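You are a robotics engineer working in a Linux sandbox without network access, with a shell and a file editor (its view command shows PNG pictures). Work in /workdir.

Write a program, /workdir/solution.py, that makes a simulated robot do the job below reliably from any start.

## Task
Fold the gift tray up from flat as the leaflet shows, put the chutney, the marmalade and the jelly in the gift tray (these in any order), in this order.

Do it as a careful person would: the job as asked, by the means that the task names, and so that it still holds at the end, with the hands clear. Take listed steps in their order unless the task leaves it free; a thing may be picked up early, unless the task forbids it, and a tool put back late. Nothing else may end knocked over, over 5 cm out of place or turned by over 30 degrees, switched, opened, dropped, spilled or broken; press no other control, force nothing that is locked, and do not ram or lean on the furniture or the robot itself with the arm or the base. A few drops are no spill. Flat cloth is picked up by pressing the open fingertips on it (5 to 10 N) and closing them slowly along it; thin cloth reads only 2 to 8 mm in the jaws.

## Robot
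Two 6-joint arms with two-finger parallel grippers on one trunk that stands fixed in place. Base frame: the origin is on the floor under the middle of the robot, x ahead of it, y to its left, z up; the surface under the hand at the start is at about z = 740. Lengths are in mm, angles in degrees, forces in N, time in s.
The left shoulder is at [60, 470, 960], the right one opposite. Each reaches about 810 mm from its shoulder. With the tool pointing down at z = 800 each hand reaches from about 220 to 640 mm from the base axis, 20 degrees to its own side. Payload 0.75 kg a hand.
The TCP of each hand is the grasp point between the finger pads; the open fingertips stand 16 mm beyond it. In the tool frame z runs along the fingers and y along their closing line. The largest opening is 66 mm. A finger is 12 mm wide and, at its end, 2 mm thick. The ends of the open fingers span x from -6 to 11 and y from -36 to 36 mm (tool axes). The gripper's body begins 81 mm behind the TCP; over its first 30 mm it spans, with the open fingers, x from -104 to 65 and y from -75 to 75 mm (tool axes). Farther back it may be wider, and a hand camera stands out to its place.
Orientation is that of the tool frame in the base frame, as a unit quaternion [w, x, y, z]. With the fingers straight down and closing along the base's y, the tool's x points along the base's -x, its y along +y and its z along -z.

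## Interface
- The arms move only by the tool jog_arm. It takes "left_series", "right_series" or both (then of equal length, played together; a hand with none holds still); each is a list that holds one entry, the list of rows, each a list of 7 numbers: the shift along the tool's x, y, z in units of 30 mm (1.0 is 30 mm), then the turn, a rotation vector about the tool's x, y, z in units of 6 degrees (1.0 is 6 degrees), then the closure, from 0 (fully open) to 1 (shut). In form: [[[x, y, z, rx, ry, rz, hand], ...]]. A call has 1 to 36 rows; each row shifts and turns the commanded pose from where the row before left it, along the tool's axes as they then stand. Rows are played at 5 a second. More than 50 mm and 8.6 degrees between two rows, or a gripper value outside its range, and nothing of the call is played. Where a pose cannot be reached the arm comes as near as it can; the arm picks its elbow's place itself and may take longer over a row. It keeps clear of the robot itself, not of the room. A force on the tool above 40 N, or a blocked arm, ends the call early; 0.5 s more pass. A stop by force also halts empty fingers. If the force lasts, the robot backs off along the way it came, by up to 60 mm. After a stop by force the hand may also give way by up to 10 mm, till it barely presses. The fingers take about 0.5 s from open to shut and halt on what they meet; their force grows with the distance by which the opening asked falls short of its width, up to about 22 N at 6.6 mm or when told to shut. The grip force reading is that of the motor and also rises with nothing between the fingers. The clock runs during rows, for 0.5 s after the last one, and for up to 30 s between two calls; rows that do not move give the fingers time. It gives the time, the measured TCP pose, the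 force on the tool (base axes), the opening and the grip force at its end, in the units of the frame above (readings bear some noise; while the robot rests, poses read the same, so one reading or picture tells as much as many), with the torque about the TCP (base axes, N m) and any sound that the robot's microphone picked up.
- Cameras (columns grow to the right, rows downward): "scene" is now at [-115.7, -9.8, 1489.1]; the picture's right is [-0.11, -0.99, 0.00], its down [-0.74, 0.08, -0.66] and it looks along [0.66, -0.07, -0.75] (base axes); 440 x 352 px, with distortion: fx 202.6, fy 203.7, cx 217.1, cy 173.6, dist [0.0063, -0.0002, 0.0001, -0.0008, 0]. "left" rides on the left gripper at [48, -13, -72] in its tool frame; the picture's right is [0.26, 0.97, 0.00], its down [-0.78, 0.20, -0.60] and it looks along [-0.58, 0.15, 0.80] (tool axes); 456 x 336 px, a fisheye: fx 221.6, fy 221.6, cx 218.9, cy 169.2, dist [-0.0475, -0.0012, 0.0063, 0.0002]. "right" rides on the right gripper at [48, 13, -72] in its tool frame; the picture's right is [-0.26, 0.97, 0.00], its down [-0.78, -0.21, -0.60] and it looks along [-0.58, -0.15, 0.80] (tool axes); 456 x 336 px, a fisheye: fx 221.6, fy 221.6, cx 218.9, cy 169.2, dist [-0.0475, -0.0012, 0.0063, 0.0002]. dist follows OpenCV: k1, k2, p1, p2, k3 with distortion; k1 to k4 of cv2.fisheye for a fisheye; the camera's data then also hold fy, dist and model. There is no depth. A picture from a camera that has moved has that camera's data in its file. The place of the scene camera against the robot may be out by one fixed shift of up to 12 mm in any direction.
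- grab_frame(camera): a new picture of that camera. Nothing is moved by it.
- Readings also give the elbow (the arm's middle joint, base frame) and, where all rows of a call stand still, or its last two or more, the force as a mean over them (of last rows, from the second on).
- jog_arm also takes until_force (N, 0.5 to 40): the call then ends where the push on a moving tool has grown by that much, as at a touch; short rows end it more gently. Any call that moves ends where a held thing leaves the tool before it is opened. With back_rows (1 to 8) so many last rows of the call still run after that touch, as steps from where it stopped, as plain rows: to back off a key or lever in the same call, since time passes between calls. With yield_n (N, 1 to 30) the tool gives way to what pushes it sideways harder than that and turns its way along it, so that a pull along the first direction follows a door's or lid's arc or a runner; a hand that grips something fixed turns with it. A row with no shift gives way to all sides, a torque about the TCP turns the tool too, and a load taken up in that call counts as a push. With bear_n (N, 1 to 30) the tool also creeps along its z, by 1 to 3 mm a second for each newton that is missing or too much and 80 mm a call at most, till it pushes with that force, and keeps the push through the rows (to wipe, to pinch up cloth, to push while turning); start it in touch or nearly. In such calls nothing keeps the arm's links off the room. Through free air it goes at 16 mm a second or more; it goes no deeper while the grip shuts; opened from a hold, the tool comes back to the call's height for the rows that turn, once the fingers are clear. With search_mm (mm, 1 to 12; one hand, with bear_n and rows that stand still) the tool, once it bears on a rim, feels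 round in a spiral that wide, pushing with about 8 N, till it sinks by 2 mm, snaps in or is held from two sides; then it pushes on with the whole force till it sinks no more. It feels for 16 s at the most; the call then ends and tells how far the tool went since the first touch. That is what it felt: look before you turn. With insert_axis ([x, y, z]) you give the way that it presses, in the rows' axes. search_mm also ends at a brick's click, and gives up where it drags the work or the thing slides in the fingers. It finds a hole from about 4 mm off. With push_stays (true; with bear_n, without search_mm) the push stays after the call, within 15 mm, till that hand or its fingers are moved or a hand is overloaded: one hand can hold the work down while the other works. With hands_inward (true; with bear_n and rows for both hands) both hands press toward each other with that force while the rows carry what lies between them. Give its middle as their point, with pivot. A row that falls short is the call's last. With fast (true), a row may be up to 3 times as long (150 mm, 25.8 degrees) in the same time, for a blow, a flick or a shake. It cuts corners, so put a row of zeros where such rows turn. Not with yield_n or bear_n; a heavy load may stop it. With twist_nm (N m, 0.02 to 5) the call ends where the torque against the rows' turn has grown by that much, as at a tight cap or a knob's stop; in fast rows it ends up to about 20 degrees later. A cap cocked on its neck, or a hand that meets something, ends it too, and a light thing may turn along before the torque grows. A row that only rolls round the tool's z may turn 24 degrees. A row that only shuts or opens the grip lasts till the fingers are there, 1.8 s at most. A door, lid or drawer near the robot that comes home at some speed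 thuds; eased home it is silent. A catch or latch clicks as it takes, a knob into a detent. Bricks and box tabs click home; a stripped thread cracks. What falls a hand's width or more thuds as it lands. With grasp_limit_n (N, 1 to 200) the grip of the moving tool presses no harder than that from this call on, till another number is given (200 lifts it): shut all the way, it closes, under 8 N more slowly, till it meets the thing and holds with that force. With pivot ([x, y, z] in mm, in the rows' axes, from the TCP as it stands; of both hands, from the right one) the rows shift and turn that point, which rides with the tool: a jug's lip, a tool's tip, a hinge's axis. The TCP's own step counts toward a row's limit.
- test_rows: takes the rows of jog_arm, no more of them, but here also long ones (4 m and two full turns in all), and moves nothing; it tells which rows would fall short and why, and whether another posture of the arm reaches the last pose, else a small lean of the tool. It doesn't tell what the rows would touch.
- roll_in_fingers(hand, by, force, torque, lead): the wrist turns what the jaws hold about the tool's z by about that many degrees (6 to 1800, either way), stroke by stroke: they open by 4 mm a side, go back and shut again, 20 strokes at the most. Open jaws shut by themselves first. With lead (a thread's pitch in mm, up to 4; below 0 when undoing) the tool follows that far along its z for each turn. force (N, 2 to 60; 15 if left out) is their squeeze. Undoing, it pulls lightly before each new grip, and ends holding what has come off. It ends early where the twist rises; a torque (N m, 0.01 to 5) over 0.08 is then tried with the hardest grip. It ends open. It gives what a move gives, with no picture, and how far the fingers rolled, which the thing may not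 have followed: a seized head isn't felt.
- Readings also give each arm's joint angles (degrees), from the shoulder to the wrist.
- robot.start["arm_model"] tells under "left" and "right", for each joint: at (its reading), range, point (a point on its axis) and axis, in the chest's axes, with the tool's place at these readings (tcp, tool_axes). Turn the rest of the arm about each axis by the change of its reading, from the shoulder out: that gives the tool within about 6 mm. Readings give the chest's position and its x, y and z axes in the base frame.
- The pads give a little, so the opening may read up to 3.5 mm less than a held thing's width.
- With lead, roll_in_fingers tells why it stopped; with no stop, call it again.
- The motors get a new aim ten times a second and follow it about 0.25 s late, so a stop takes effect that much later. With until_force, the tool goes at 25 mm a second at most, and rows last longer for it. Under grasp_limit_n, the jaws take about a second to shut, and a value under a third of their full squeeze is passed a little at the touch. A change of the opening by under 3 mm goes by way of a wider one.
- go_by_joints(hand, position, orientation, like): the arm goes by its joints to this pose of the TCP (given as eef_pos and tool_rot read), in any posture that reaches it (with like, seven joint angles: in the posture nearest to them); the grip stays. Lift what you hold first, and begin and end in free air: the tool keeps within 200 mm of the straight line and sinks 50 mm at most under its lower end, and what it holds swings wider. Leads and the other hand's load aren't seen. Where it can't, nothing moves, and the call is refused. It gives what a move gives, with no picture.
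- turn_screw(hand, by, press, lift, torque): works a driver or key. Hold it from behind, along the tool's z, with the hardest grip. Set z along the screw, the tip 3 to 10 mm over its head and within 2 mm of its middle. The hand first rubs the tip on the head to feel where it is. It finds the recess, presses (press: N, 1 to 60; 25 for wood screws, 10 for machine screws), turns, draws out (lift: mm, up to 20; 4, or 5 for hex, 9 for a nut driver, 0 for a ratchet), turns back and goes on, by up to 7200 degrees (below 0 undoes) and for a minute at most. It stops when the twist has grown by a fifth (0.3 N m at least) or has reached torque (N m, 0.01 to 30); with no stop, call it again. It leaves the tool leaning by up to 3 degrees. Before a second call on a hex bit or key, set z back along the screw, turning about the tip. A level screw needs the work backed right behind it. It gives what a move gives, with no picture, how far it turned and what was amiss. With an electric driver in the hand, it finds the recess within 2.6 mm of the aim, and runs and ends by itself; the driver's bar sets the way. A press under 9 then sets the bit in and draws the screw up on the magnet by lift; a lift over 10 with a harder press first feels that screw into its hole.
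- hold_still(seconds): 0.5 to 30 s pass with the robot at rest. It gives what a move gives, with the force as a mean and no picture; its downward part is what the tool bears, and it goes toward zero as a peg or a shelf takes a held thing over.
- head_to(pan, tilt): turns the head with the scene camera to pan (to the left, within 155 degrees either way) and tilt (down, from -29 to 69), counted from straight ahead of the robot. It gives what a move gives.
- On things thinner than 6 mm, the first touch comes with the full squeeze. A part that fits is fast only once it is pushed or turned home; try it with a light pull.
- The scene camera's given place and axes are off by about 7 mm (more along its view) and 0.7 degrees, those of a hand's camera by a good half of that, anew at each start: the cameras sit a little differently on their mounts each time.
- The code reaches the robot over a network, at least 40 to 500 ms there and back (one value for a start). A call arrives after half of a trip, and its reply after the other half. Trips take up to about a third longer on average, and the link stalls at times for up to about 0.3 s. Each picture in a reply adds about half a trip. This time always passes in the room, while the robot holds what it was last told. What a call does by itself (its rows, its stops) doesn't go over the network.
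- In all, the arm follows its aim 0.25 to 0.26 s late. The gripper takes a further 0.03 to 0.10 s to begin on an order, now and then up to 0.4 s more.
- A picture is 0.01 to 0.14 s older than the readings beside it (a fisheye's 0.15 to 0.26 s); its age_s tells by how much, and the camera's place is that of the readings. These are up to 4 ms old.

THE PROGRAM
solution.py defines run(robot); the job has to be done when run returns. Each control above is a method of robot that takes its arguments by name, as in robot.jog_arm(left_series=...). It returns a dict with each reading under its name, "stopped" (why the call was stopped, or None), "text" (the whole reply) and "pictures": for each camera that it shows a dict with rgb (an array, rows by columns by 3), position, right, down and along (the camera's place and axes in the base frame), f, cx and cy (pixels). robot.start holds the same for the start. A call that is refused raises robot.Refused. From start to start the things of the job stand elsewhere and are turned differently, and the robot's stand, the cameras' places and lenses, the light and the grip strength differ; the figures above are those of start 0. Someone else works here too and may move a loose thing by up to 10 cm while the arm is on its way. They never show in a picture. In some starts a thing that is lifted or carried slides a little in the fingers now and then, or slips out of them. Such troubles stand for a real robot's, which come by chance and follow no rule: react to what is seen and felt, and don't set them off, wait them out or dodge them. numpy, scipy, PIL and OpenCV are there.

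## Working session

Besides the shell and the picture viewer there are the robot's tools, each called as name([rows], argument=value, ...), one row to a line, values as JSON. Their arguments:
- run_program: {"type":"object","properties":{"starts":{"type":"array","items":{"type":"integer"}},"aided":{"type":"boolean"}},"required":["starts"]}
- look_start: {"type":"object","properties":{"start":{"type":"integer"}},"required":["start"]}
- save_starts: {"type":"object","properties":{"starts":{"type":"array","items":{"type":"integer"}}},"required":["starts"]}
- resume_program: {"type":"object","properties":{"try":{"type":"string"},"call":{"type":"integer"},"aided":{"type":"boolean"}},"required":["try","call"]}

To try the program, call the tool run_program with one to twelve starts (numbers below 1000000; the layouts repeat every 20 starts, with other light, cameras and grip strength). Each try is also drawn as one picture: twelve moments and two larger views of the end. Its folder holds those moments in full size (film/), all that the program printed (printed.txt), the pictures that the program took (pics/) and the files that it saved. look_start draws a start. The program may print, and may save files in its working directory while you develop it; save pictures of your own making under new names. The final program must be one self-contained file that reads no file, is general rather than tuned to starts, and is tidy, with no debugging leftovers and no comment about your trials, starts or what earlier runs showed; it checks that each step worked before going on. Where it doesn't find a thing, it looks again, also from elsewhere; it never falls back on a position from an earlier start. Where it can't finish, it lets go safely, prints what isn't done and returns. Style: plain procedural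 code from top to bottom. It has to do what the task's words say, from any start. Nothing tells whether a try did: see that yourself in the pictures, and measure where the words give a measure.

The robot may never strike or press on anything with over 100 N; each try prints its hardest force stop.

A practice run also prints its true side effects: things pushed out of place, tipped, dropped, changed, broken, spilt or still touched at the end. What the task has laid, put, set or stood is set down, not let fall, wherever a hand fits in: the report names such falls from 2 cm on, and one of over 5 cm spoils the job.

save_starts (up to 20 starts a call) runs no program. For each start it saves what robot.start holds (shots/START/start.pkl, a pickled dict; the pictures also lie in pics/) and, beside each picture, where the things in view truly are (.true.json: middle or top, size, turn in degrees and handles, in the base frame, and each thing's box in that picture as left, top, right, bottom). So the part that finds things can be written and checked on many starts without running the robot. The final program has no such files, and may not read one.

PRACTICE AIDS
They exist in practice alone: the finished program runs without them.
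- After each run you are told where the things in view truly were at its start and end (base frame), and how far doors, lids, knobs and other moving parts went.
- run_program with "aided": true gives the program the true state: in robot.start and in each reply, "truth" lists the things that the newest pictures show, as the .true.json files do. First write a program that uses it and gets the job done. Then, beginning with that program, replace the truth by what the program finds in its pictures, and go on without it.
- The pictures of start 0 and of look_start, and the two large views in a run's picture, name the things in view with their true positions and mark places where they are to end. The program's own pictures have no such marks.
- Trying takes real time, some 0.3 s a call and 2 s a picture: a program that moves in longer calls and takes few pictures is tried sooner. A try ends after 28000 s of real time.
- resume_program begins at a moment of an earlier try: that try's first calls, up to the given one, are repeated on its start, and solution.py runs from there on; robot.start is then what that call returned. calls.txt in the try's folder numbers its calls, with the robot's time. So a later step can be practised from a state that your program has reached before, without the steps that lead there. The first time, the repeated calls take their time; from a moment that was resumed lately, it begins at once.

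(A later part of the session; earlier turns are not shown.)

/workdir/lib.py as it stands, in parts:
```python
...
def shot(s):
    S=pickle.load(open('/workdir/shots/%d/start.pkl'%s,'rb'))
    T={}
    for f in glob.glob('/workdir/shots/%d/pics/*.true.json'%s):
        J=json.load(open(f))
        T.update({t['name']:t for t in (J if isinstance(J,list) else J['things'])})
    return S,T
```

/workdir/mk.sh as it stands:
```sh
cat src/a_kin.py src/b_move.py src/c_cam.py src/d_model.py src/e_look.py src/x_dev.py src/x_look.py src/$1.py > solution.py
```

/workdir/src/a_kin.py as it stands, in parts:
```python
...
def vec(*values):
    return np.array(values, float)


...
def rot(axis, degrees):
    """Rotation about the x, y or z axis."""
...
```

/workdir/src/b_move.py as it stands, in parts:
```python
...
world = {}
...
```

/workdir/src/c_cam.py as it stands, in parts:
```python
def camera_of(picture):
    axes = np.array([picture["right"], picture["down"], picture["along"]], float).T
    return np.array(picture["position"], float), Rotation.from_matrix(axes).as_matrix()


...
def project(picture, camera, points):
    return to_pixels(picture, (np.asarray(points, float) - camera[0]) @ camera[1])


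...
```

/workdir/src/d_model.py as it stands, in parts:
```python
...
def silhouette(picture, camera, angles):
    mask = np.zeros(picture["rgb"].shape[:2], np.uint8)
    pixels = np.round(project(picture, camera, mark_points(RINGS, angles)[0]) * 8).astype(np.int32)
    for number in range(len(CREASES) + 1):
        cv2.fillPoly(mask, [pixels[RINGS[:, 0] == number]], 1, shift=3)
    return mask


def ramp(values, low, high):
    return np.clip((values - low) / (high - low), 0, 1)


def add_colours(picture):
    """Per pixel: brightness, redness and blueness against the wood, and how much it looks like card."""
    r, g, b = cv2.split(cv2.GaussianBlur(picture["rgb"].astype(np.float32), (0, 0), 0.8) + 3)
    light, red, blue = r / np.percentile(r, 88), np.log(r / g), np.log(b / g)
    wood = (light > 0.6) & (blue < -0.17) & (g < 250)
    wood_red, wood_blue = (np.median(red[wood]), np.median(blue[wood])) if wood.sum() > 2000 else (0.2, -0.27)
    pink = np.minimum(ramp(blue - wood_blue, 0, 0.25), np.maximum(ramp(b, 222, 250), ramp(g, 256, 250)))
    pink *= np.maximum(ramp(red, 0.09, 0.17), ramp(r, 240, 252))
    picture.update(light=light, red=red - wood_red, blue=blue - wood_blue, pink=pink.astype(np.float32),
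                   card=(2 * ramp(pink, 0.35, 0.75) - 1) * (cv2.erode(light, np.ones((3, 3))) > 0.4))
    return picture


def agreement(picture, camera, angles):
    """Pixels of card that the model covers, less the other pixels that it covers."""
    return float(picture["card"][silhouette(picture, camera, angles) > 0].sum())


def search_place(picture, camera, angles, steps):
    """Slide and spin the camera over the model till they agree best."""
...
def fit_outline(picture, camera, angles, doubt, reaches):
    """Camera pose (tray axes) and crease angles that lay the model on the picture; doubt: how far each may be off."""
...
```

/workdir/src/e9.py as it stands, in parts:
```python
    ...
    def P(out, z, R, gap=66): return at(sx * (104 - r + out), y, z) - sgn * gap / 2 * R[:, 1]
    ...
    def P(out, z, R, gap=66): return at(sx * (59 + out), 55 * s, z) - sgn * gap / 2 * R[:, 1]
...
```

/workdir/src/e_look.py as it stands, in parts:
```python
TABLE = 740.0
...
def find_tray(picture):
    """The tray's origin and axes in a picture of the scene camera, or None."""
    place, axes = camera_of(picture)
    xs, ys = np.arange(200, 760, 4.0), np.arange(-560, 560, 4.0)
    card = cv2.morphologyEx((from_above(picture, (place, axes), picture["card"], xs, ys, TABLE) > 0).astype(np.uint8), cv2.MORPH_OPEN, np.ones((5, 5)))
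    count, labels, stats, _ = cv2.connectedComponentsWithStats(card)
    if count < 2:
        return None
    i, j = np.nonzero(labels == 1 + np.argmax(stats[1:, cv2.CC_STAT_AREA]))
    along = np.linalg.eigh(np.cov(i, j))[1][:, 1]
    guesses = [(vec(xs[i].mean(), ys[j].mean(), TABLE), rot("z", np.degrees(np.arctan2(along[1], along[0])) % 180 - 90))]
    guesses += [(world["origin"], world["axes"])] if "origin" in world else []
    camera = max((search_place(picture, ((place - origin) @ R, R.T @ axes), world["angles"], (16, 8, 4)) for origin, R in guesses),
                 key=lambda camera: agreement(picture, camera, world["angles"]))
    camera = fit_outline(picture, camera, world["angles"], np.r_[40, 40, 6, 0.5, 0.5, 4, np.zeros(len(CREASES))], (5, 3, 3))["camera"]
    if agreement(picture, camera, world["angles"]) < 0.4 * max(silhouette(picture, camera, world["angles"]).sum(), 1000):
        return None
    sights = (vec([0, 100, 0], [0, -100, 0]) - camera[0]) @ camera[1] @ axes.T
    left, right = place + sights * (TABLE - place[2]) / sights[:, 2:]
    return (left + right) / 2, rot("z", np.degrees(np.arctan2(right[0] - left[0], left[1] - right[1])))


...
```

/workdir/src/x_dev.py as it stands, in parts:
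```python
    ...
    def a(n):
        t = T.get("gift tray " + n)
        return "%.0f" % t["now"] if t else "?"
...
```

```bash
cd /workdir; cat src/e9.py src/x_dev.py src/x_look.py
```

```text
def slide(hand, goal, yaw):
    R = facing(-90 * SIDE[hand])
    move(hand, to(at(0, 0, 110), R, 66), to(rows=2)); look(hand)
    z = touch(hand, lambda z: at(0, 0, 3 + z), 8); b2("touch", hand)
    way = unit(vec(*goal, 740) - world["origin"])
    R1 = rot("z", yaw) @ world["axes"].T @ R
    move(hand, to(push=-8 * UP + 3.5 * way, rows=3), to(vec(*goal, 743 + z), R1, step=8), to(push=0 * UP, rows=3)); b2("slid", hand)
    move(hand, to(vec(*goal, 850), step=10), to(rows=2)); look(hand)


def hold(hand, x, y, force, R):
    move(hand, to(at(x, y, 70), R, 66), to(rows=2)); look(hand)
    move(hand, to(at(x, y, 15), R, 0, step=12))
    z = touch(hand, lambda z: at(x, y, 3 + z), force); b2("hold %.1f" % z, hand)

def unhold(hand):
    move(hand, to(push=0 * UP, rows=3), to(arms[hand]["goal"][0] + 70 * UP, step=12), to(at(0, 150 * SIDE[hand], 130), facing(0)))

def lift(hand, sx, y, r, F, H, up, angles):
    s = SIDE[hand]; other = OTHER[hand]
    world["sgn"] = sgn = -sx * s
    def P(out, z, R, gap=66): return at(sx * (104 - r + out), y, z) - sgn * gap / 2 * R[:, 1]
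    inward = -sx * world["axes"][:, 0]
    R = facing(90 * s, 7 * sx)
    move(hand, to(P(r, 70, R), R), to(rows=2)); look(hand)
    move(hand, to(P(r + 6, 15, R), R, step=12), to(rows=2)); look(hand, turn=0.5)
    z0 = touch(hand, lambda z: P(r + 4, z, R), 5); b2("down %.1f" % z0, hand)
    move_both({hand: [to(P(r, z0, R), push=-5 * UP + 5 * inward, rows=4), to(push=-2.5 * UP + 6 * inward, rows=6), to(push=-2.5 * UP + F * inward, rows=3)], other: [to(push=-H * UP - 3 * inward, rows=10), to(push=-H * UP - (F - 3) * inward, rows=3)]}); b2("ease", hand)
    for a in angles:
        c, n = np.cos(np.radians(a)), np.sin(np.radians(a))
        u = up * min(1, a / 13)
        move(hand, to(P(r * c, z0 + r * n, R), push=F * (c * inward - n * UP) + u * (n * inward + c * UP), rows=3, step=5)); b2("rise %d %s" % (a, world["axes"].T @ (true_pose(hand)[0] - arms[hand]["goal"][0])), hand)
    a = np.radians(angles[-1]) * np.linspace(1, 0.3, 5)
    move(hand, *[to(P(r * np.cos(b), z0 + r * np.sin(b), R), push=3 * inward, step=6) for b in a])
    move_both({hand: [to(push=0 * UP, rows=2), to(P(r + 10, 25, R), rows=4)], other: [to(push=-H * UP, rows=2)]}); b2("off", hand)
    move(hand, to(P(r + 10, 90, R)), to(at(sx * 40, 130 * s, 120)))

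def sweep(hand, sx, top):
    s = SIDE[hand]; other = OTHER[hand]
    world["sgn"] = sgn = -sx * s
    def P(out, z, R, gap=66): return at(sx * (59 + out), 55 * s, z) - sgn * gap / 2 * R[:, 1]
    inward = -sx * world["axes"][:, 0]
    R = facing((90 if sx > 0 else 65) * s, 13 * sx, (22 if sx > 0 else 10) * s)
    move(hand, to(P(45, 70, R), R), to(rows=2)); look(hand)
    move(hand, to(P(53, 15, R), R, step=12), to(rows=2)); look(hand, turn=0.5)
    z0 = touch(hand, lambda z: P(51, z, R), 2); b2("down %.1f" % z0, hand)
    a0 = true_angles(world["reply"])[(sx + 1) // 2]
    if a0 < 4: raise Trouble("no lift")
    def leg(a):
        c, n = np.cos(np.radians(a)), np.sin(np.radians(a))
        d = min(9, 45 * np.sin(np.radians(first)) - 1)
        out, z = (45 * c + 1.5 * n - d / 3, 45 * n - d) if a < 72 else (37 * c + 1.5 * n, 1.5 + 37 * n - 1.5 * c)
        return to(P(out, z0 + z, R), R, push=(4.5 + max(0, a - 127) * 0.35) * (n * inward + c * UP) + 3 * max(0, 1 - a / 50) * inward, rows=1)
    first = a0
    move(hand, leg(a0) | {"rows": 5, "push": 3 * inward})
    for a1 in (50, 100, 125, 145, top):
        move_both({hand: [leg(a) for a in np.linspace(a0, a1, 6)[1:]], other: [to(push=-22 * UP - 4 * np.sin(np.radians(max(a1, 90))) * inward, rows=5)]}); b2("sweep %d %s" % (a1, world["axes"].T @ (true_pose(hand)[0] - arms[hand]["goal"][0])), hand)
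        a0 = a1
    move(hand, *[leg(a) | {"push": 0 * UP} for a in np.linspace(top, 90, 6)], to(P(15, 40, R)), to(P(20, 100, R))); b2("free", hand)


def ear(hand, sx, top=172):
    sy = SIDE[hand]; world["sgn"] = 0
    def leg(a, z=12, extra=0, **k):
        s, off, lean = [np.interp(a, [-50, 0, 45, 90, 130, 170], v) for v in ([40, 43, 42, 38, 34, 30], [12, 7, 8, 13, 17, 11], [3, 14, 16, 6, 0, 0])]
        a = np.radians(a)
        out, n = vec(-sx * np.sin(a), sy * np.cos(a), 0), vec(sx * np.cos(a), sy * np.sin(a), 0)
        return to(at(*(vec(sx * 62, sy * 117.3, z) + s * out + (off + extra) * n)), facing(0, sx * lean, sy * lean), 0, **k)
    move(hand, leg(-50, 80, 8), leg(-50, 12, 8, step=12))
    a0 = -50
    for a1 in (0, 45, 90, 130, top):
        move(hand, *[leg(a, step=8) for a in np.linspace(a0, a1, 5)[1:]]); b2("ear %d" % a1, hand); a0 = a1
    move(hand, *[leg(a, step=8) for a in np.linspace(top, 90, 6)[1:]], leg(80, 80, step=12)); b2("free", hand)

def ears(hand):
    sy = SIDE[hand]
    hold(OTHER[hand], 0, -20 * sy, 15, facing(0, 0, -30 * sy))
    move(hand, to(at(0, sy * 140, 100), facing(0), 66), to(rows=2)); look(hand)
    ear(hand, 1); ear(hand, -1)
    move(hand, to(at(0, sy * 140, 100), facing(0), 66), to(rows=2)); look(hand)

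def lift_end(hand, sx=-1, top=48):
    sy = SIDE[hand]; world["sgn"] = 0
    if arms[OTHER[hand]]["push"].any(): unhold(OTHER[hand])
    move(OTHER[hand], to(at(-20, -300 * sy, 200)))
    R = facing(-90 * sy, 7 * sx)
    G = lambda z: at(sx * (59.5 + z * 0.13), 70 * sy, z)
    move(hand, to(G(90), R, 66), to(rows=2)); look(hand)
    move(hand, to(G(60), R, 30), to(G(10), step=12), to(gap=0, rows=4), to(rows=2)); b2("grip w%.1f" % world["reply"][hand + "_width"], hand)
    pivot = at(0, 120.8 * sy, 0)
    def leg(a):
        T = from_rotvec(-sy * np.radians(a) * world["axes"][:, 0])
        return to(pivot + T @ (G(10) - pivot) + 4 * UP * min(1, a / 8), T @ R)
    move(hand, *[leg(a) for a in np.linspace(0, top / 2, 6)]); b2("tilt", hand)
    move(hand, *[leg(a) for a in np.linspace(top / 2, top, 6)]); b2("tilt", hand); snap("scene")
    move(hand, *[leg(a) for a in np.linspace(top, 0, 11)]); b2("back", hand)
    move(hand, to(gap=30, rows=3), to(G(90), step=15), to(at(0, sy * 190, 90), facing(0), 66), to(rows=2)); b2("free", hand); look(hand)
    hold(OTHER[hand], 0, -20 * sy, 15, facing(0, 0, -30 * sy))

def roll(hand):
    sy = SIDE[hand]; world["sgn"] = -sy
    R = facing(0); inward = -sy * world["axes"][:, 1]
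    def leg(out, z, gap=66, push=0 * UP, **k): return to(at(0, sy * (120.8 + out + gap / 2), z), R, gap, push, **k)
    move(hand, leg(110, 60), leg(108, 14, step=12), to(rows=2)); look(hand, turn=0.5)
    def chain(a, phi, s):
        a1, a2, a3 = np.radians([a, a + phi / 2, a + phi])
        d = lambda t: vec(np.cos(t), np.sin(t))
        return vec(0, 1.5) + 45 * d(a1) + 6.8 * d(a2) + s * d(a3) + 1.5 * d(a3 - np.pi / 2)
    def up(a):
        p = chain(a, 10 * min(1, a / 25), 44) + [2 + 11 * 0.42, -11]
        return leg(*p, push=inward * min(3, 1.2 / np.sin(np.radians(a))), step=8)
    a0 = 10
    for a1 in (40, 70, 90):
        move(hand, *[up(a) for a in np.linspace(a0, a1, 6)]); b2("up %d" % a1, hand); a0 = a1
    def over(phi):
        p = chain(90, phi, 32) + [2 * (phi < 90), 0]
        gap = 66 if phi < 100 else min(66, np.interp(phi, [100, 135, 150], [30, 4, 1.5]) - p[0])
        t = np.radians(phi)
        return leg(*p, gap, push=2.5 * np.sin(t) * (-UP) + max(0, np.cos(t)) * 1.3 * inward, step=6)
    def tell(t): b2("%s w%.1f g%.0f" % (t, world["reply"][hand + "_width"], world["reply"][hand + "_finger_force"]), hand)
    move(hand, leg(-20, 72, 66, 2 * inward, step=6), leg(-18, 55, 66, 2 * inward - 5 * UP, step=5)); tell("over")
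    move(hand, leg(-38, 50, 66, -2 * UP, step=6)); tell("out")
    move(hand, leg(-38, 31, 50, -3 * UP, rows=4)); tell("down")
    move(hand, leg(-32, 27, 34, -4 * UP, rows=4), leg(-26, 24, 27, -4 * UP, rows=2)); tell("narrow")
    move(hand, leg(-26, 11, 27, -3 * UP, step=4), to(rows=1)); tell("down")
    move(hand, leg(-21, 10, 22, 0 * UP, rows=1), leg(-13, 10, 17, 0 * UP, rows=1)); tell("close")
    jaws(hand, 6.5); tell("close")
    move(hand, leg(-6.5, 3, 6.5, -12 * UP, rows=4), to(rows=2)); tell("push")
    move(hand, to(R=facing(0, 0, -10 * sy), rows=4), to(rows=2)); tell("rock")
    move(hand, to(push=0 * UP, rows=2))
    jaws(hand, 30); tell("open")
    move(hand, leg(-20, 60, 30, step=12), leg(-4, 60, 0, rows=3), leg(-4, 45, 0, -8 * UP, step=4), to(rows=2)); tell("seat")
    move(hand, leg(-4, 70, 0))
    move(hand, to(at(0, sy * 118, 110), gap=66, step=12), to(rows=2)); b2("clear", hand); snap(hand, "scene")

def seat(hand):
    sy = SIDE[hand]; world["sgn"] = 0
    R = facing(0)
    look(hand)
    move(hand, to(at(0, sy * 112, 70), R, 0))
    for y in (111, 114):
        move(hand, to(at(0, sy * y, 60)), to(at(0, sy * y, 45), push=-18 * UP, rows=6), to(rows=2)); b2("seat", hand)
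        move(hand, to(at(0, sy * y, 60), push=0 * UP, rows=4)); b2("off", hand)
    for sx in (1, -1):
        move(hand, to(at(sx * 85, sy * 60, 65)), to(at(sx * 85, sy * 60, 38), step=10), to(at(sx * 62, sy * 60, 38), push=-sx * 2 * world["axes"][:, 0], step=4), to(rows=2)); b2("wall", hand)
        move(hand, to(at(sx * 85, sy * 60, 38), push=0 * UP, step=3), to(at(sx * 85, sy * 60, 70))); b2("off", hand)
    move(hand, to(at(0, sy * 70, 90), gap=66), to(rows=2)); snap(hand)
    move(hand, to(at(0, sy * 60, 70), facing(50)), to(rows=2)); snap(hand, "scene")

def prepare():
    move("left", to(vec(330, 260, 940)))
    slide("right", (372, 0), -3)
    move("right", to(at(0, -150, 130), facing(0)))

def break_crease(sx):
    y = 0 if sx > 0 else 70
    hold("right", 69 * sx, y - 30, 18, facing(0, 12 * sx, -30))
    lift("left", -sx, y, 163, 5, 18, 1.3, (6, 13, 25, 38))
    unhold("right"); b2("let go", "right")

def walls():
    hold("right", 0, -20, 22, facing(0, 0, -30))
    sweep("left", 1, 160); sweep("left", -1, 160)
    move("left", to(at(0, 150, 130))); unhold("right")

def away(hand):
    move(hand, to(at(0, 170 * SIDE[hand], 140))); unhold(OTHER[hand])

def run(robot):
    stages(robot, [prepare, lambda: break_crease(1), lambda: break_crease(-1), walls,
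                   lambda: ears("left"), lambda: lift_end("left"), lambda: roll("left"), lambda: seat("left")], ("028_start7", 7))


# ---- dev helpers
import pickle, time
np.set_printoptions(precision=1, suppress=True, linewidth=200)
LOG = open("log.txt", "w")
def log(*a):
    print(*a, file=LOG, flush=True)

def truth_str(r):
    T = {t["name"]: t for t in r.get("truth", [])}
    s = ""
    if "gift tray" in T:
        g = T["gift tray"]
        s += "tray %s y%.0f t%s | " % (np.array(g["centre"]).astype(int), g["yaw"] % 180 - 90, g.get("tilt"))
        world["flip"] = np.sin(np.radians(g["yaw"])) < 0
    f = world.get("flip", False)
    N, F, L, R = ("front", "back", "left", "right") if f else ("back", "front", "right", "left")
    def a(n):
        t = T.get("gift tray " + n)
        return "%.0f" % t["now"] if t else "?"
    s += "N %s F %s" % (a(N + " wall"), a(F + " wall"))
    for k, e in (("L", L), ("R", R)):
        s += " | %s ears %s %s end %s %s %s" % (k, a(f"{e} {N} ear"), a(f"{e} {F} ear"), a(e + " outer wall"), a(e + " wall top"), a(e + " inner wall"))
    return s.replace("-0 ", "0 ")

_note = note
def note(reply):
    _note(reply)
    world["calls"] = world.get("calls", 0) + 1
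    with open("data.pkl", "ab") as f: pickle.dump(({k: v for k, v in reply.items() if k not in ("pictures", "text")}, arms), f)
    known = ("clock", "left_", "right_", "chest", "head pan", "stops so far", "left joints allow", "right joints allow")
    extra = [l[:150] for l in reply["text"].split("\n") if l and not l.startswith(known)]
    if extra: log("   !!", world["calls"], extra)
    return reply

def state(tag, *hands):
    r = world["reply"]
    s = ""
    for h in hands:
        p, R = true_pose(h)
        s += " %s %s w%.1f f%s" % (h[0], world["axes"].T @ (p - world["origin"]), r[h + "_width"], (world["axes"].T @ np.array(r[h + "_force"])).round().astype(int))
    log("#%d %s%s  %s" % (world.get("calls", 0), tag, s, truth_str(r)))

def snap(*cams, tag=""):
    for c in cams:
        g = world["robot"].grab_frame(camera=c)
        n = world["snaps"] = world.get("snaps", 0) + 1
        pickle.dump({"pic": g["pictures"][c], "truth": g.get("truth"), "cam": c, "reply": {k: v for k, v in world["reply"].items() if k != "pictures"}}, open("snap_%03d_%s.pkl" % (n, c), "wb"))
        log("  snap", n, c, tag, truth_str(g))

def truth_frame(r):
    T = {t["name"]: t for t in r["truth"]}
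    g = T["gift tray"]
    world["origin"] = vec(g["centre"][0], g["centre"][1], 740)
    world["axes"] = rot("z", g["yaw"] % 180 - 90)

def true_angles(r):
    T = {t["name"]: t for t in r.get("truth", [])}
    truth_str(r)
    N, F, L, R = ("front", "back", "left", "right") if world["flip"] else ("back", "front", "right", "left")
    A = world.setdefault("angles", np.zeros(12))
    for i, k in enumerate(CREASES):
        if k[0] == "wall": n = (N if k[1] < 0 else F) + " wall"
        elif k[0] == "ear": n = (R if k[2] < 0 else L) + " " + (N if k[1] < 0 else F) + " ear"
        else: n = (R if k[1] < 0 else L) + {"outer": " outer wall", "rim": " wall top", "inner": " inner wall"}[k[0]]
        if "gift tray " + n in T: A[i] = T["gift tray " + n]["now"]
    return A

def look(hand, apply=True, turn=3):
    arm = arms[hand]
    g = world["robot"].grab_frame(camera=hand)
    picture = g["pictures"][hand]
    n = world["snaps"] = world.get("snaps", 0) + 1
    truth_frame(g)
    tip, R = true_pose(hand)
    A, o = world["axes"], world["origin"]
    cam = (A.T @ (tip + R @ arm["camera"][0] - o), A.T @ R @ arm["camera"][1])
    pickle.dump({"pic": picture, "truth": g.get("truth"), "cam": hand, "mount": arm["camera"], "angles": true_angles(g), "reply": {k: v for k, v in world["reply"].items() if k != "pictures"}}, open("snap_%03d_%s.pkl" % (n, hand), "wb"))
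    F = fit_outline(picture, cam, true_angles(g), np.r_[10, 10, 8, turn, turn, turn, np.zeros(12)])
    R1 = A @ F["camera"][1] @ arm["camera"][1].T
    tip1 = o + A @ F["camera"][0] - R1 @ arm["camera"][0]
    t0, R0 = reading(hand)
    w = world["reply"][hand + "_width"] / 2
    log("  look", n, hand, "shift", tip1 - t0, "twist", np.degrees(to_rotvec(R1 @ R0.T)), F["good"], "%.2f" % F["share"], "tips", A.T @ (tip1 - w * R1[:, 1] - o), A.T @ (tip1 + w * R1[:, 1] - o))
    if apply:
        gt, gR = arm["goal"]
        arm["goal"] = (gt - arm["shift"] + tip1 - t0, R1 @ R0.T @ arm["twist"].T @ gR)
        arm["shift"], arm["twist"] = tip1 - t0, R1 @ R0.T

def begin(robot):
    world["robot"] = robot
    _note(robot.start)
    truth_frame(robot.start)
    cams = {}
    for h in HANDS:
        arms[h] = {}
        calibrate_camera(h, robot.start["pictures"][h]); cams[h] = arms[h]["camera"]
    start_arms()
    for h in HANDS: arms[h]["camera"] = cams[h]

def brief(tag, hand):
    r = world["reply"]
    p, R = true_pose(hand)
    T = {t["name"]: t for t in r["truth"]}.get("gift tray", {})
    log("#%d %s %s w%.1f g%.0f | %s y%.0f t%s |" % (world["calls"], tag, (world["axes"].T @ (p - world["origin"])).round().astype(int), r[hand + "_width"], r[hand + "_finger_force"], np.array(T.get("centre", [0]), int), T.get("yaw", 0) % 180 - 90, T.get("tilt")),
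        " ".join("%s=%.0f" % (n, a) for n, a in zip("N F nr nl fr fl Ro Rr Ri Lo Lr Li".split(), true_angles(r)) if abs(a) > 1))

def pad(hand, sgn=None):
    p, R = true_pose(hand)
    return world["axes"].T @ (p + (world.get("sgn", 1) if sgn is None else sgn) * world["reply"][hand + "_width"] / 2 * R[:, 1] - world["origin"])

def b2(tag, hand):
    r = world["reply"]
    T = {t["name"]: t for t in r["truth"]}
    g = T.get("gift tray", {})
    log("#%d %s %s f%s h%s | %s y%.0f |" % (world["calls"], tag, pad(hand), (world["axes"].T @ np.array(r[hand + "_force"])).round().astype(int), (world["axes"].T @ np.array(r[OTHER[hand] + "_force"])).round().astype(int), np.array(g.get("centre", [0]), int), g.get("yaw", 0) % 180 - 90),
        " ".join("%s=%.0f" % (n, a) for n, a, b in zip("N F nr nl fr fl Ro Rr Ri Lo Lr Li".split(), true_angles(r), world.get("told", np.zeros(12))) if abs(a - b) > 1.4))
    world["told"] = np.where(abs(true_angles(r) - world.get("told", 0)) > 1.4, true_angles(r), world.get("told", 0))

def touch(hand, where, force):
    move(hand, to(where(4), step=4), to(where(-6), step=2), to(rows=2))
    z = true_pose(hand)[0][2] - where(0)[2]
    rest_at(hand, where(z))
    move(hand, to(push=-force * UP, rows=2))
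    return z

class Counter:
    def __init__(self, robot): self.r = robot; self.start = robot.start; self.Refused = robot.Refused; self.n = 0
    def __getattr__(self, name):
        def call(**k):
            self.n += 1
            return getattr(self.r, name)(**k)
        return call

def stages(robot, steps, resume=None):
    robot = Counter(robot)
    first = 0
    if resume:
        first = resume[1]
        w, a, robot.n = pickle.load(open("/workdir/runs/%s/stage%d.pkl" % resume, "rb"))
        world.update(w); arms.update(a); world["robot"] = robot
    else:
        begin(robot)
    for i in range(first, len(steps) + 1):
        pickle.dump(({k: v for k, v in world.items() if k != "robot"}, arms, robot.n), open("stage%d.pkl" % i, "wb"))
        log("== stage", i, "call", robot.n)
        if i < len(steps): steps[i]()
```

```bash
cd /workdir; cat lib.py t1.py t2.py mont.py; sed -n 1,60p ortho.py; cat ends.py; ls old old/src1
```

```text
exec("".join(open("/workdir/src/%s.py"%n).read() for n in "a_kin b_move c_cam d_model e_look".split()))
import pickle, glob
np.set_printoptions(precision=2, suppress=True, linewidth=200)
def load_data(d):
    out=[]
    with open(d+'/data.pkl','rb') as f:
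        while True:
            try: out.append(pickle.load(f))
            except EOFError: return out
def torques(h):
    r=world['reply']; q=inverse(h,*reading(h))
    tip,R,P,A=forward(h,q); F=np.array(r[h+'_force']); T=np.array(r[h+'_ft_torque'])
    return q,-(np.cross(A,tip-R@TIP-P)@F/1000+A@T)
import json
def shot(s):
    S=pickle.load(open('/workdir/shots/%d/start.pkl'%s,'rb'))
    T={}
    for f in glob.glob('/workdir/shots/%d/pics/*.true.json'%s):
        J=json.load(open(f))
        T.update({t['name']:t for t in (J if isinstance(J,list) else J['things'])})
    return S,T
from ortho import *
import time
ims=[]
fs=[f for r in ('019_start7','022_start7','023_start7','029_start7') for f in sorted(glob.glob('runs/%s/snap_*'%r))]
for f in fs:
    if 'mount' not in pickle.load(open(f,'rb')): continue
    S,cam=load_snap(f); P=add_colours(S['pic']); A=S['angles'].copy(); t=time.time()
    cam=search_place(P,cam,A,(8,4))
    loose=np.abs(A)>3
    F=fit_outline(P,cam,A+loose*4,np.r_[10,10,8,3,3,3,6*loose],(20,12,8,5,3,3))
    tip,R=reading(S['cam']); Rt=F['camera'][1]@S['mount'][1].T; tt=F['camera'][0]-Rt@S['mount'][0]
    print(f[5:8],f[-13:-4],F['good'],'%.2f'%F['share'],'dz %.1f'%(tt[2]+740-tip[2]),A[loose].round(),(F['angles']-A)[loose].round(),'%.2fs'%(time.time()-t))
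    im=P['rgb'][...,::-1].copy(); M=outline_matches(P,F['camera'],F['angles'],6); e=outline_errors(P,F['camera'],F['angles'],M)
    for p,x in zip(M['pixels'],e): cv2.circle(im,tuple(np.round(p).astype(int)),2,(0,180,0) if abs(x)<1.5 else (0,0,255) if x>0 else (255,0,0),-1)
    ims.append(cv2.resize(im[::-1,::-1],(342,252),interpolation=cv2.INTER_AREA))
ims=ims[:25]
while len(ims)%5: ims.append(ims[0]*0)
cv2.imwrite('v/a.png',np.vstack([np.hstack(ims[i:i+5]) for i in range(0,len(ims),5)]))
from lib import *
import time
for s in range(20):
    S,T=shot(s); g=T['gift tray']; world.clear(); world['angles']=np.zeros(12); world['reply']=S
    t=time.time(); P=add_colours(S['pictures']['scene']); r=find_tray(P)
    world['origin'],world['axes']=r
    e=r[0][:2]-g['centre'][:2]
    line='%2d tray %s %.1f edge %d'%(s,e.round(),yaw_of(r[1])-(g['yaw']%180-90),find_table_edge(P))
    xs,ys=np.arange(220,760,3.),np.arange(-620,620,3.)
    for n in JARS:
        f,sc=find_lid(P,camera_of(P),n,xs,ys)
        Q=dict(P); Q['light']=P['light'].copy(); Q['card']=P['card'].copy(); hide_jars(Q,camera_of(P),[f])
        line+=' | %s %.2f (%.2f)'%((f[:2]-T[n]['centre'][:2]-e).round(),sc,find_lid(Q,camera_of(P),n,xs,ys)[1])
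    for h in HANDS:
        arms[h]={}; calibrate_camera(h,add_colours(S['pictures'][h])); line+=' %s'%arms[h]['camera'][0].round().astype(int)
    print(line)
import sys,cv2,numpy as np,glob,os
# usage: mont.py out cols scale files...
out,cols,sc=sys.argv[1],int(sys.argv[2]),float(sys.argv[3])
ims=[]
for f in sys.argv[4:]:
    im=cv2.imread(f)
    if 'scene' in f and os.environ.get('CROP'):
        x,y,w=[int(a) for a in os.environ['CROP'].split(',')]
        im=im[y:y+int(w*336/456),x:x+w]
    elif ('left' in f or 'right' in f) and os.environ.get('FLIP','1')=='1': im=im[::-1,::-1]
    im=cv2.resize(im,(int(456*sc),int(336*sc)),interpolation=cv2.INTER_CUBIC)
    cv2.putText(im,os.path.basename(f)[:-4],(4,14),0,0.5,(0,255,0),1)
    ims.append(im)
while len(ims)%cols: ims.append(ims[0]*0)
cv2.imwrite(out,np.vstack([np.hstack(ims[i:i+cols]) for i in range(0,len(ims),cols)]))
from lib import *
import sys
def load_snap(f):
    S=pickle.load(open(f,'rb')); world['reply']=S['reply']
    T={t['name']:t for t in S['truth']}; g=T['gift tray']
    o=vec(g['centre'][0],g['centre'][1],740); A=rot('z',g['yaw']%180-90)
    tip,R=reading(S['cam'])
    cam=(A.T@(tip+R@S['mount'][0]-o),A.T@R@S['mount'][1])
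    return S,cam
if __name__=='__main__':
    out=[]
    for f in sys.argv[1:]:
        S,cam=load_snap(f)
        F=fit_outline(S['pic'],cam,S['angles'],np.r_[10,10,8,3,3,3,np.zeros(12)])
        print(f,F['camera'][0],F['good'],F['share'])
        sy=np.sign(F['camera'][0][1])
        X,Y=np.meshgrid(np.arange(-70,70,.25),np.arange(95,230,.25))
        px=project(S['pic'],F['camera'],np.stack([X,sy*Y,0*X+3],-1))
        im=cv2.remap(S['pic']['rgb'],px[...,0].astype('f'),px[...,1].astype('f'),cv2.INTER_CUBIC)[...,::-1].copy()
        for y in range(100,230,10):
            cv2.line(im,(270,(y-95)*4),(290,(y-95)*4),(255,0,0)); cv2.putText(im,str(y),(292,(y-95)*4+4),0,0.35,(255,0,0))
        for x in range(-60,61,10): cv2.line(im,((x+70)*4,0),((x+70)*4,15),(255,0,0));cv2.line(im,((x+70)*4,520),((x+70)*4,540),(255,0,0))
        out.append(im)
    cv2.imwrite('v/a.png',np.hstack(out))
from lib import *
import sys
D=load_data(sys.argv[1]); side=sys.argv[2] if len(sys.argv)>2 else 'left'
for i,(r,a) in enumerate(D):
    T={t['name']:t for t in r.get('truth',[])}
    try: o,m,n=[T['gift tray %s %s'%(side,k)]['now'] for k in ('outer wall','wall top','inner wall')]
    except KeyError: continue
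    if o+m+n<215: continue
    d=lambda t: vec(np.cos(np.radians(t)),np.sin(np.radians(t)))
    h=vec(120.8,1.5)+45*d(o)+6.8*d(o+m)
    print(i,o,m,n,'hinge',h,'end44',h+44*d(o+m+n),'w',r['left_width'],r['left_finger_force'],[k for k in r if 'sound' in k or 'heard' in k], T['gift tray']['foot_top_z'],T['gift tray']['tilt'])
old:
lib.py
src1

old/src1:
a_kin.py
b_move.py
c_cam.py
d_model.py
e1.py
e2.py
e3.py
e4.py
e5.py
e6.py
e7.py
e8.py
e9.py
e_look.py
x_dev.py
x_look.py
```

```bash
cd /workdir; cat > t3.py <<'EOF'
from lib import *
import sys
ims=[]
for s in map(int,sys.argv[1:]):
    S,T=shot(s); P=add_colours(S['pictures']['scene'])
    g=T['gift tray']; cam=camera_of(P)
    p=project(P,cam,vec(*g['centre'])).astype(int)
    print(s,P['rgb'][p[1]-2:p[1]+3,p[0]-2:p[0]+3].mean((0,1)), P['pink'][p[1],p[0]], P['light'][p[1],p[0]], P['blue'][p[1],p[0]])
    ims.append(np.hstack([P['rgb'][...,::-1],cv2.cvtColor((P['pink']*255).astype('u1'),8)]))
cv2.imwrite('v/a.png',np.vstack(ims))
EOF
python3 t3.py 1 8 12
```

```text
1 [254.84 212.24 201.76] 0.68135524 1.0044459 0.17033881
8 [254.48 224.64 221.88] 0.76367813 1.0860062 0.19091953
12 [254.   224.68 224.6 ] 0.97349274 1.0141153 0.24337319
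```

View /workdir/v/a.png

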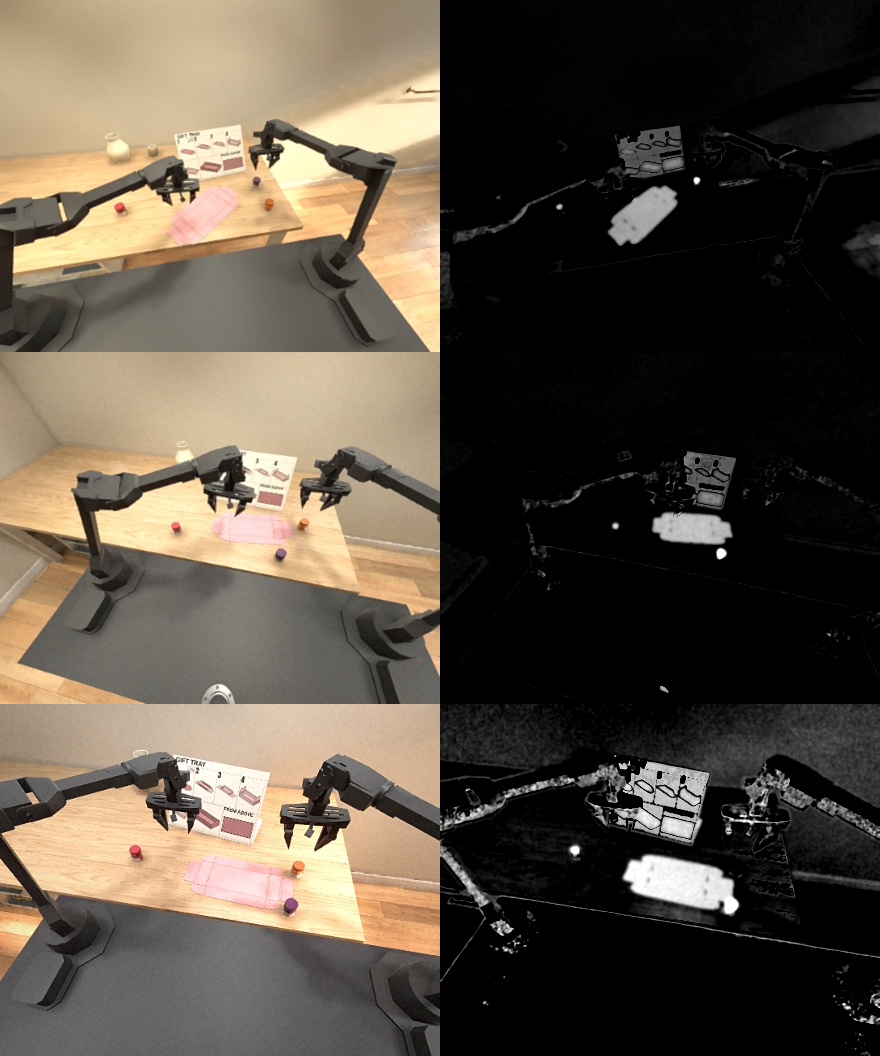

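```bash
cd /workdir; python3 - <<'EOF'
s=open('src/e_look.py').read()
old=s[s.index("    count, labels, stats, _ = cv2.connectedComponentsWithStats(card)"):s.index("    camera = max((search_place(picture, ((place")]
new='''    _, labels, stats, _ = cv2.connectedComponentsWithStats(card)
    guesses = [(world["origin"], world["axes"])] if "origin" in world else []
    for label in 1 + np.argsort(-stats[1:, cv2.CC_STAT_AREA])[:3]:
        i, j = np.nonzero(labels == label)
        along = np.linalg.eigh(np.cov(i, j))[1][:, 1]
        guesses.append((vec(xs[i].mean(), ys[j].mean(), TABLE), rot("z", np.degrees(np.arctan2(along[1], along[0])) % 180 - 90)))
    if not guesses:
        return None
'''
s=s.replace(old,new)
open('src/e_look.py','w').write(s)
EOF
python3 t2.py
```

```text
 0 tray [0. 9.] 1.0 edge 279 | [-10.  -9.] 0.84 (0.00) | [-7.  6.] 0.79 (0.30) | [-1.  9.] 0.72 (0.00) [ 42 -12 -89] [ 45  14 -89]Traceback (most recent call last):
  File "/workdir/t2.py", line 6, in <module>
    world['origin'],world['axes']=r
    ^^^^^^^^^^^^^^^^^^^^^^^^^^^^^
TypeError: cannot unpack non-iterable NoneType object
```

```bash
cd /workdir; cat > t4.py <<'EOF'
from lib import *
import lib,sys
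s=int(sys.argv[1])
S,T=shot(s); g=T['gift tray']; world.clear(); world['angles']=A=np.zeros(12); world['reply']=S
P=add_colours(S['pictures']['scene']); place,axes=camera_of(P)
o=vec(*g['centre'][:2],740); R=rot('z',g['yaw']%180-90)
cam=((place-o)@R,R.T@axes)
print(agreement(P,cam,A),silhouette(P,cam,A).sum())
cam=search_place(P,cam,A,(16,8,4))
print(agreement(P,cam,A),silhouette(P,cam,A).sum())
F=fit_outline(P,cam,A,np.r_[40, 40, 6, 0.5, 0.5, 4, np.zeros(12)], (5, 3, 3)); print(F, cam)
cam=F['camera']
print(agreement(P,cam,A),silhouette(P,cam,A).sum())
print(np.percentile(P['pink'][silhouette(P,cam,A)>0],[10,30,50,70,90]))
EOF
python3 t4.py 1
```

```text
647.429931640625 2472
783.7666015625 2358
{'camera': (array([-434.89,  376.81,  766.04]), array([[-0.74, -0.44,  0.51],
       [-0.67,  0.49, -0.55],
       [-0.01, -0.75, -0.66]])), 'angles': array([0., 0., 0., 0., 0., 0., 0., 0., 0., 0., 0., 0.]), 'good': np.int64(246), 'share': np.float64(0.9879518072289156)} (array([-437.93,  372.08,  761.2 ]), array([[-0.73, -0.45,  0.52],
       [-0.69,  0.48, -0.55],
       [-0.  , -0.75, -0.66]]))
767.6038818359375 2375
[0.48 0.62 0.65 0.66 0.68]
```

```bash
cd /workdir; python3 - <<'EOF'
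s=open('src/d_model.py').read()
old=s[s.index("    pink = np.minimum(ramp(blue"):s.index("    pink *= ")]
new='''    bluer = blue[(light > 0.6) & (blue > wood_blue + 0.1) & (g < 250)] - wood_blue
    full = np.clip(np.median(np.r_[bluer, 0.25]), 0.15, 0.25)
    pink = np.minimum(ramp(blue - wood_blue, 0, full), np.maximum(ramp(b, 222, 250), ramp(g, 256, 250)))
'''
s=s.replace(old,new)
open('src/d_model.py','w').write(s)
EOF
python3 t2.py
cat > t3.py <<'EOF'
from lib import *
import sys
ims=[]
for s in range(20):
    S,T=shot(s); P=add_colours(S['pictures']['left'])
    ims.append(cv2.resize(np.hstack([P['rgb'][::-1,::-1,::-1],cv2.cvtColor((P['card'][::-1,::-1]*127+127).astype('u1'),8)]),(456,168),interpolation=3))
cv2.imwrite('v/a.png',np.vstack([np.hstack(ims[i:i+4]) for i in range(0,20,4)]))
EOF
python3 t3.py
```

```text
 0 tray [-0.  9.] 1.1 edge 278 | [-10.  -9.] 0.84 (0.00) | [-7.  6.] 0.79 (0.30) | [-1.  9.] 0.72 (0.00) [ 42 -12 -89] [ 45  14 -89]
 1 tray [9. 1.] -0.2 edge 285 | [-0. -1.] 0.52 (0.01) | [-9.  0.] 0.62 (0.36) | [-19.  -7.] 0.02 (0.00) [ 41 -10 -83] [ 42  11 -85]
 2 tray [ 4. -2.] -1.5 edge 230 | [-0. -3.] 0.81 (0.00) | [-12.  -3.] 0.74 (0.16) | [-15.   5.] 0.69 (0.00) [ 49 -15 -87] [ 40  10 -83]
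 3 tray [-6. 10.] 0.1 edge 226 | [-2. -8.] 0.66 (0.01) | [-5.  8.] 0.77 (0.40) | [-395. -242.] 0.00 (0.00) [ 45  -8 -84] [ 44  10 -88]
 4 tray [ 2. 21.] 0.4 edge 281 | [-5. -9.] 0.78 (0.01) | [-9.  3.] 0.83 (0.30) | [-10.   6.] 0.63 (0.00) [ 45 -13 -94] [ 44  10 -85]
 5 tray [15.  9.] 0.5 edge 290 | [-9. -6.] 0.73 (0.08) | [-13.  -2.] 0.85 (0.42) | [-10.   1.] 0.60 (0.00) [ 40  -9 -88] [ 44  13 -82]
 6 tray [ -2. -13.] -0.2 edge 228 | [-2. -8.] 0.56 (0.14) | [-36.  13.] 0.58 (0.46) | [-5.  5.] 0.18 (0.00) [ 44 -10 -84] [ 50  16 -85]
 7 tray [ -3. -15.] 0.9 edge 228 | [-9. -5.] 0.77 (0.00) | [-11.   7.] 0.73 (0.23) | [-9. 10.] 0.61 (0.00) [ 46 -10 -81] [ 48  15 -90]
 8 tray [-4. -2.] 0.5 edge 223 | [-10.  -1.] 0.60 (0.02) | [-7.  2.] 0.70 (0.29) | [-8. -0.] 0.17 (0.00) [ 48 -12 -87] [ 41  12 -88]
 9 tray [-15.  -7.] 0.2 edge 217 | [-6. -5.] 0.83 (0.02) | [-5.  8.] 0.75 (0.18) | [-10.   8.] 0.61 (0.00) [ 41  -9 -87] [ 44  15 -85]
10 tray [-8. -7.] -0.5 edge 225 | [ -8. -12.] 0.82 (0.01) | [-13.   4.] 0.65 (0.31) | [-6.  8.] 0.73 (0.00) [ 43  -9 -87] [ 42  14 -87]
11 tray [3. 9.] -0.5 edge 227 | [-5. -2.] 0.85 (0.02) | [-10.   4.] 0.76 (0.25) | [-11.   6.] 0.53 (0.00) [ 50 -10 -91] [ 42  13 -84]
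12 tray [5. 9.] -0.0 edge 234 | [-13.  -9.] 0.81 (0.06) | [-13.   7.] 0.79 (0.35) | [-4.  4.] 0.69 (0.00) [ 47 -12 -96] [ 44  13 -89]
13 tray [4. 9.] 0.4 edge 282 | [-12.  -5.] 0.38 (0.00) | [-16.   8.] 0.66 (0.27) | [-13.   2.] 0.39 (0.00) [ 49 -11 -88] [ 49  15 -89]
14 tray [ 2. -6.] -0.1 edge 229 | [-9. -0.] 0.46 (0.00) | [-10.   6.] 0.75 (0.34) | [-7.  4.] 0.20 (0.00) [ 41  -9 -84] [ 45  15 -89]
15 tray [4. 6.] 0.0 edge 232 | [-10.  -2.] 0.74 (0.00) | [-3.  2.] 0.75 (0.20) | [-6.  7.] 0.14 (0.00) [ 37  -8 -84] [ 45  20 -90]
16 tray [ 8. 10.] -0.5 edge 336 | [-6. -1.] 0.77 (0.18) | [-13.   7.] 0.68 (0.26) | [-10.   2.] 0.56 (0.00) [ 43 -13 -90] [ 42  11 -88]
17 tray [-13.   0.] 0.4 edge 210 | [-2. -4.] 0.75 (0.30) | [-9. 15.] 0.73 (0.40) | [-8.  8.] 0.39 (0.00) [ 43 -16 -85] [ 38   9 -78]
18 tray [13. -0.] 0.4 edge 234 | [-9. -8.] 0.77 (0.03) | [-9.  6.] 0.81 (0.28) | [-8.  6.] 0.47 (0.00) [ 46 -11 -87] [ 43  10 -90]
19 tray [1. 8.] -0.3 edge 279 | [-7. -2.] 0.72 (0.01) | [-8.  3.] 0.78 (0.34) | [-9.  3.] 0.47 (0.00) [ 47 -12 -87] [ 39  10 -79]
```

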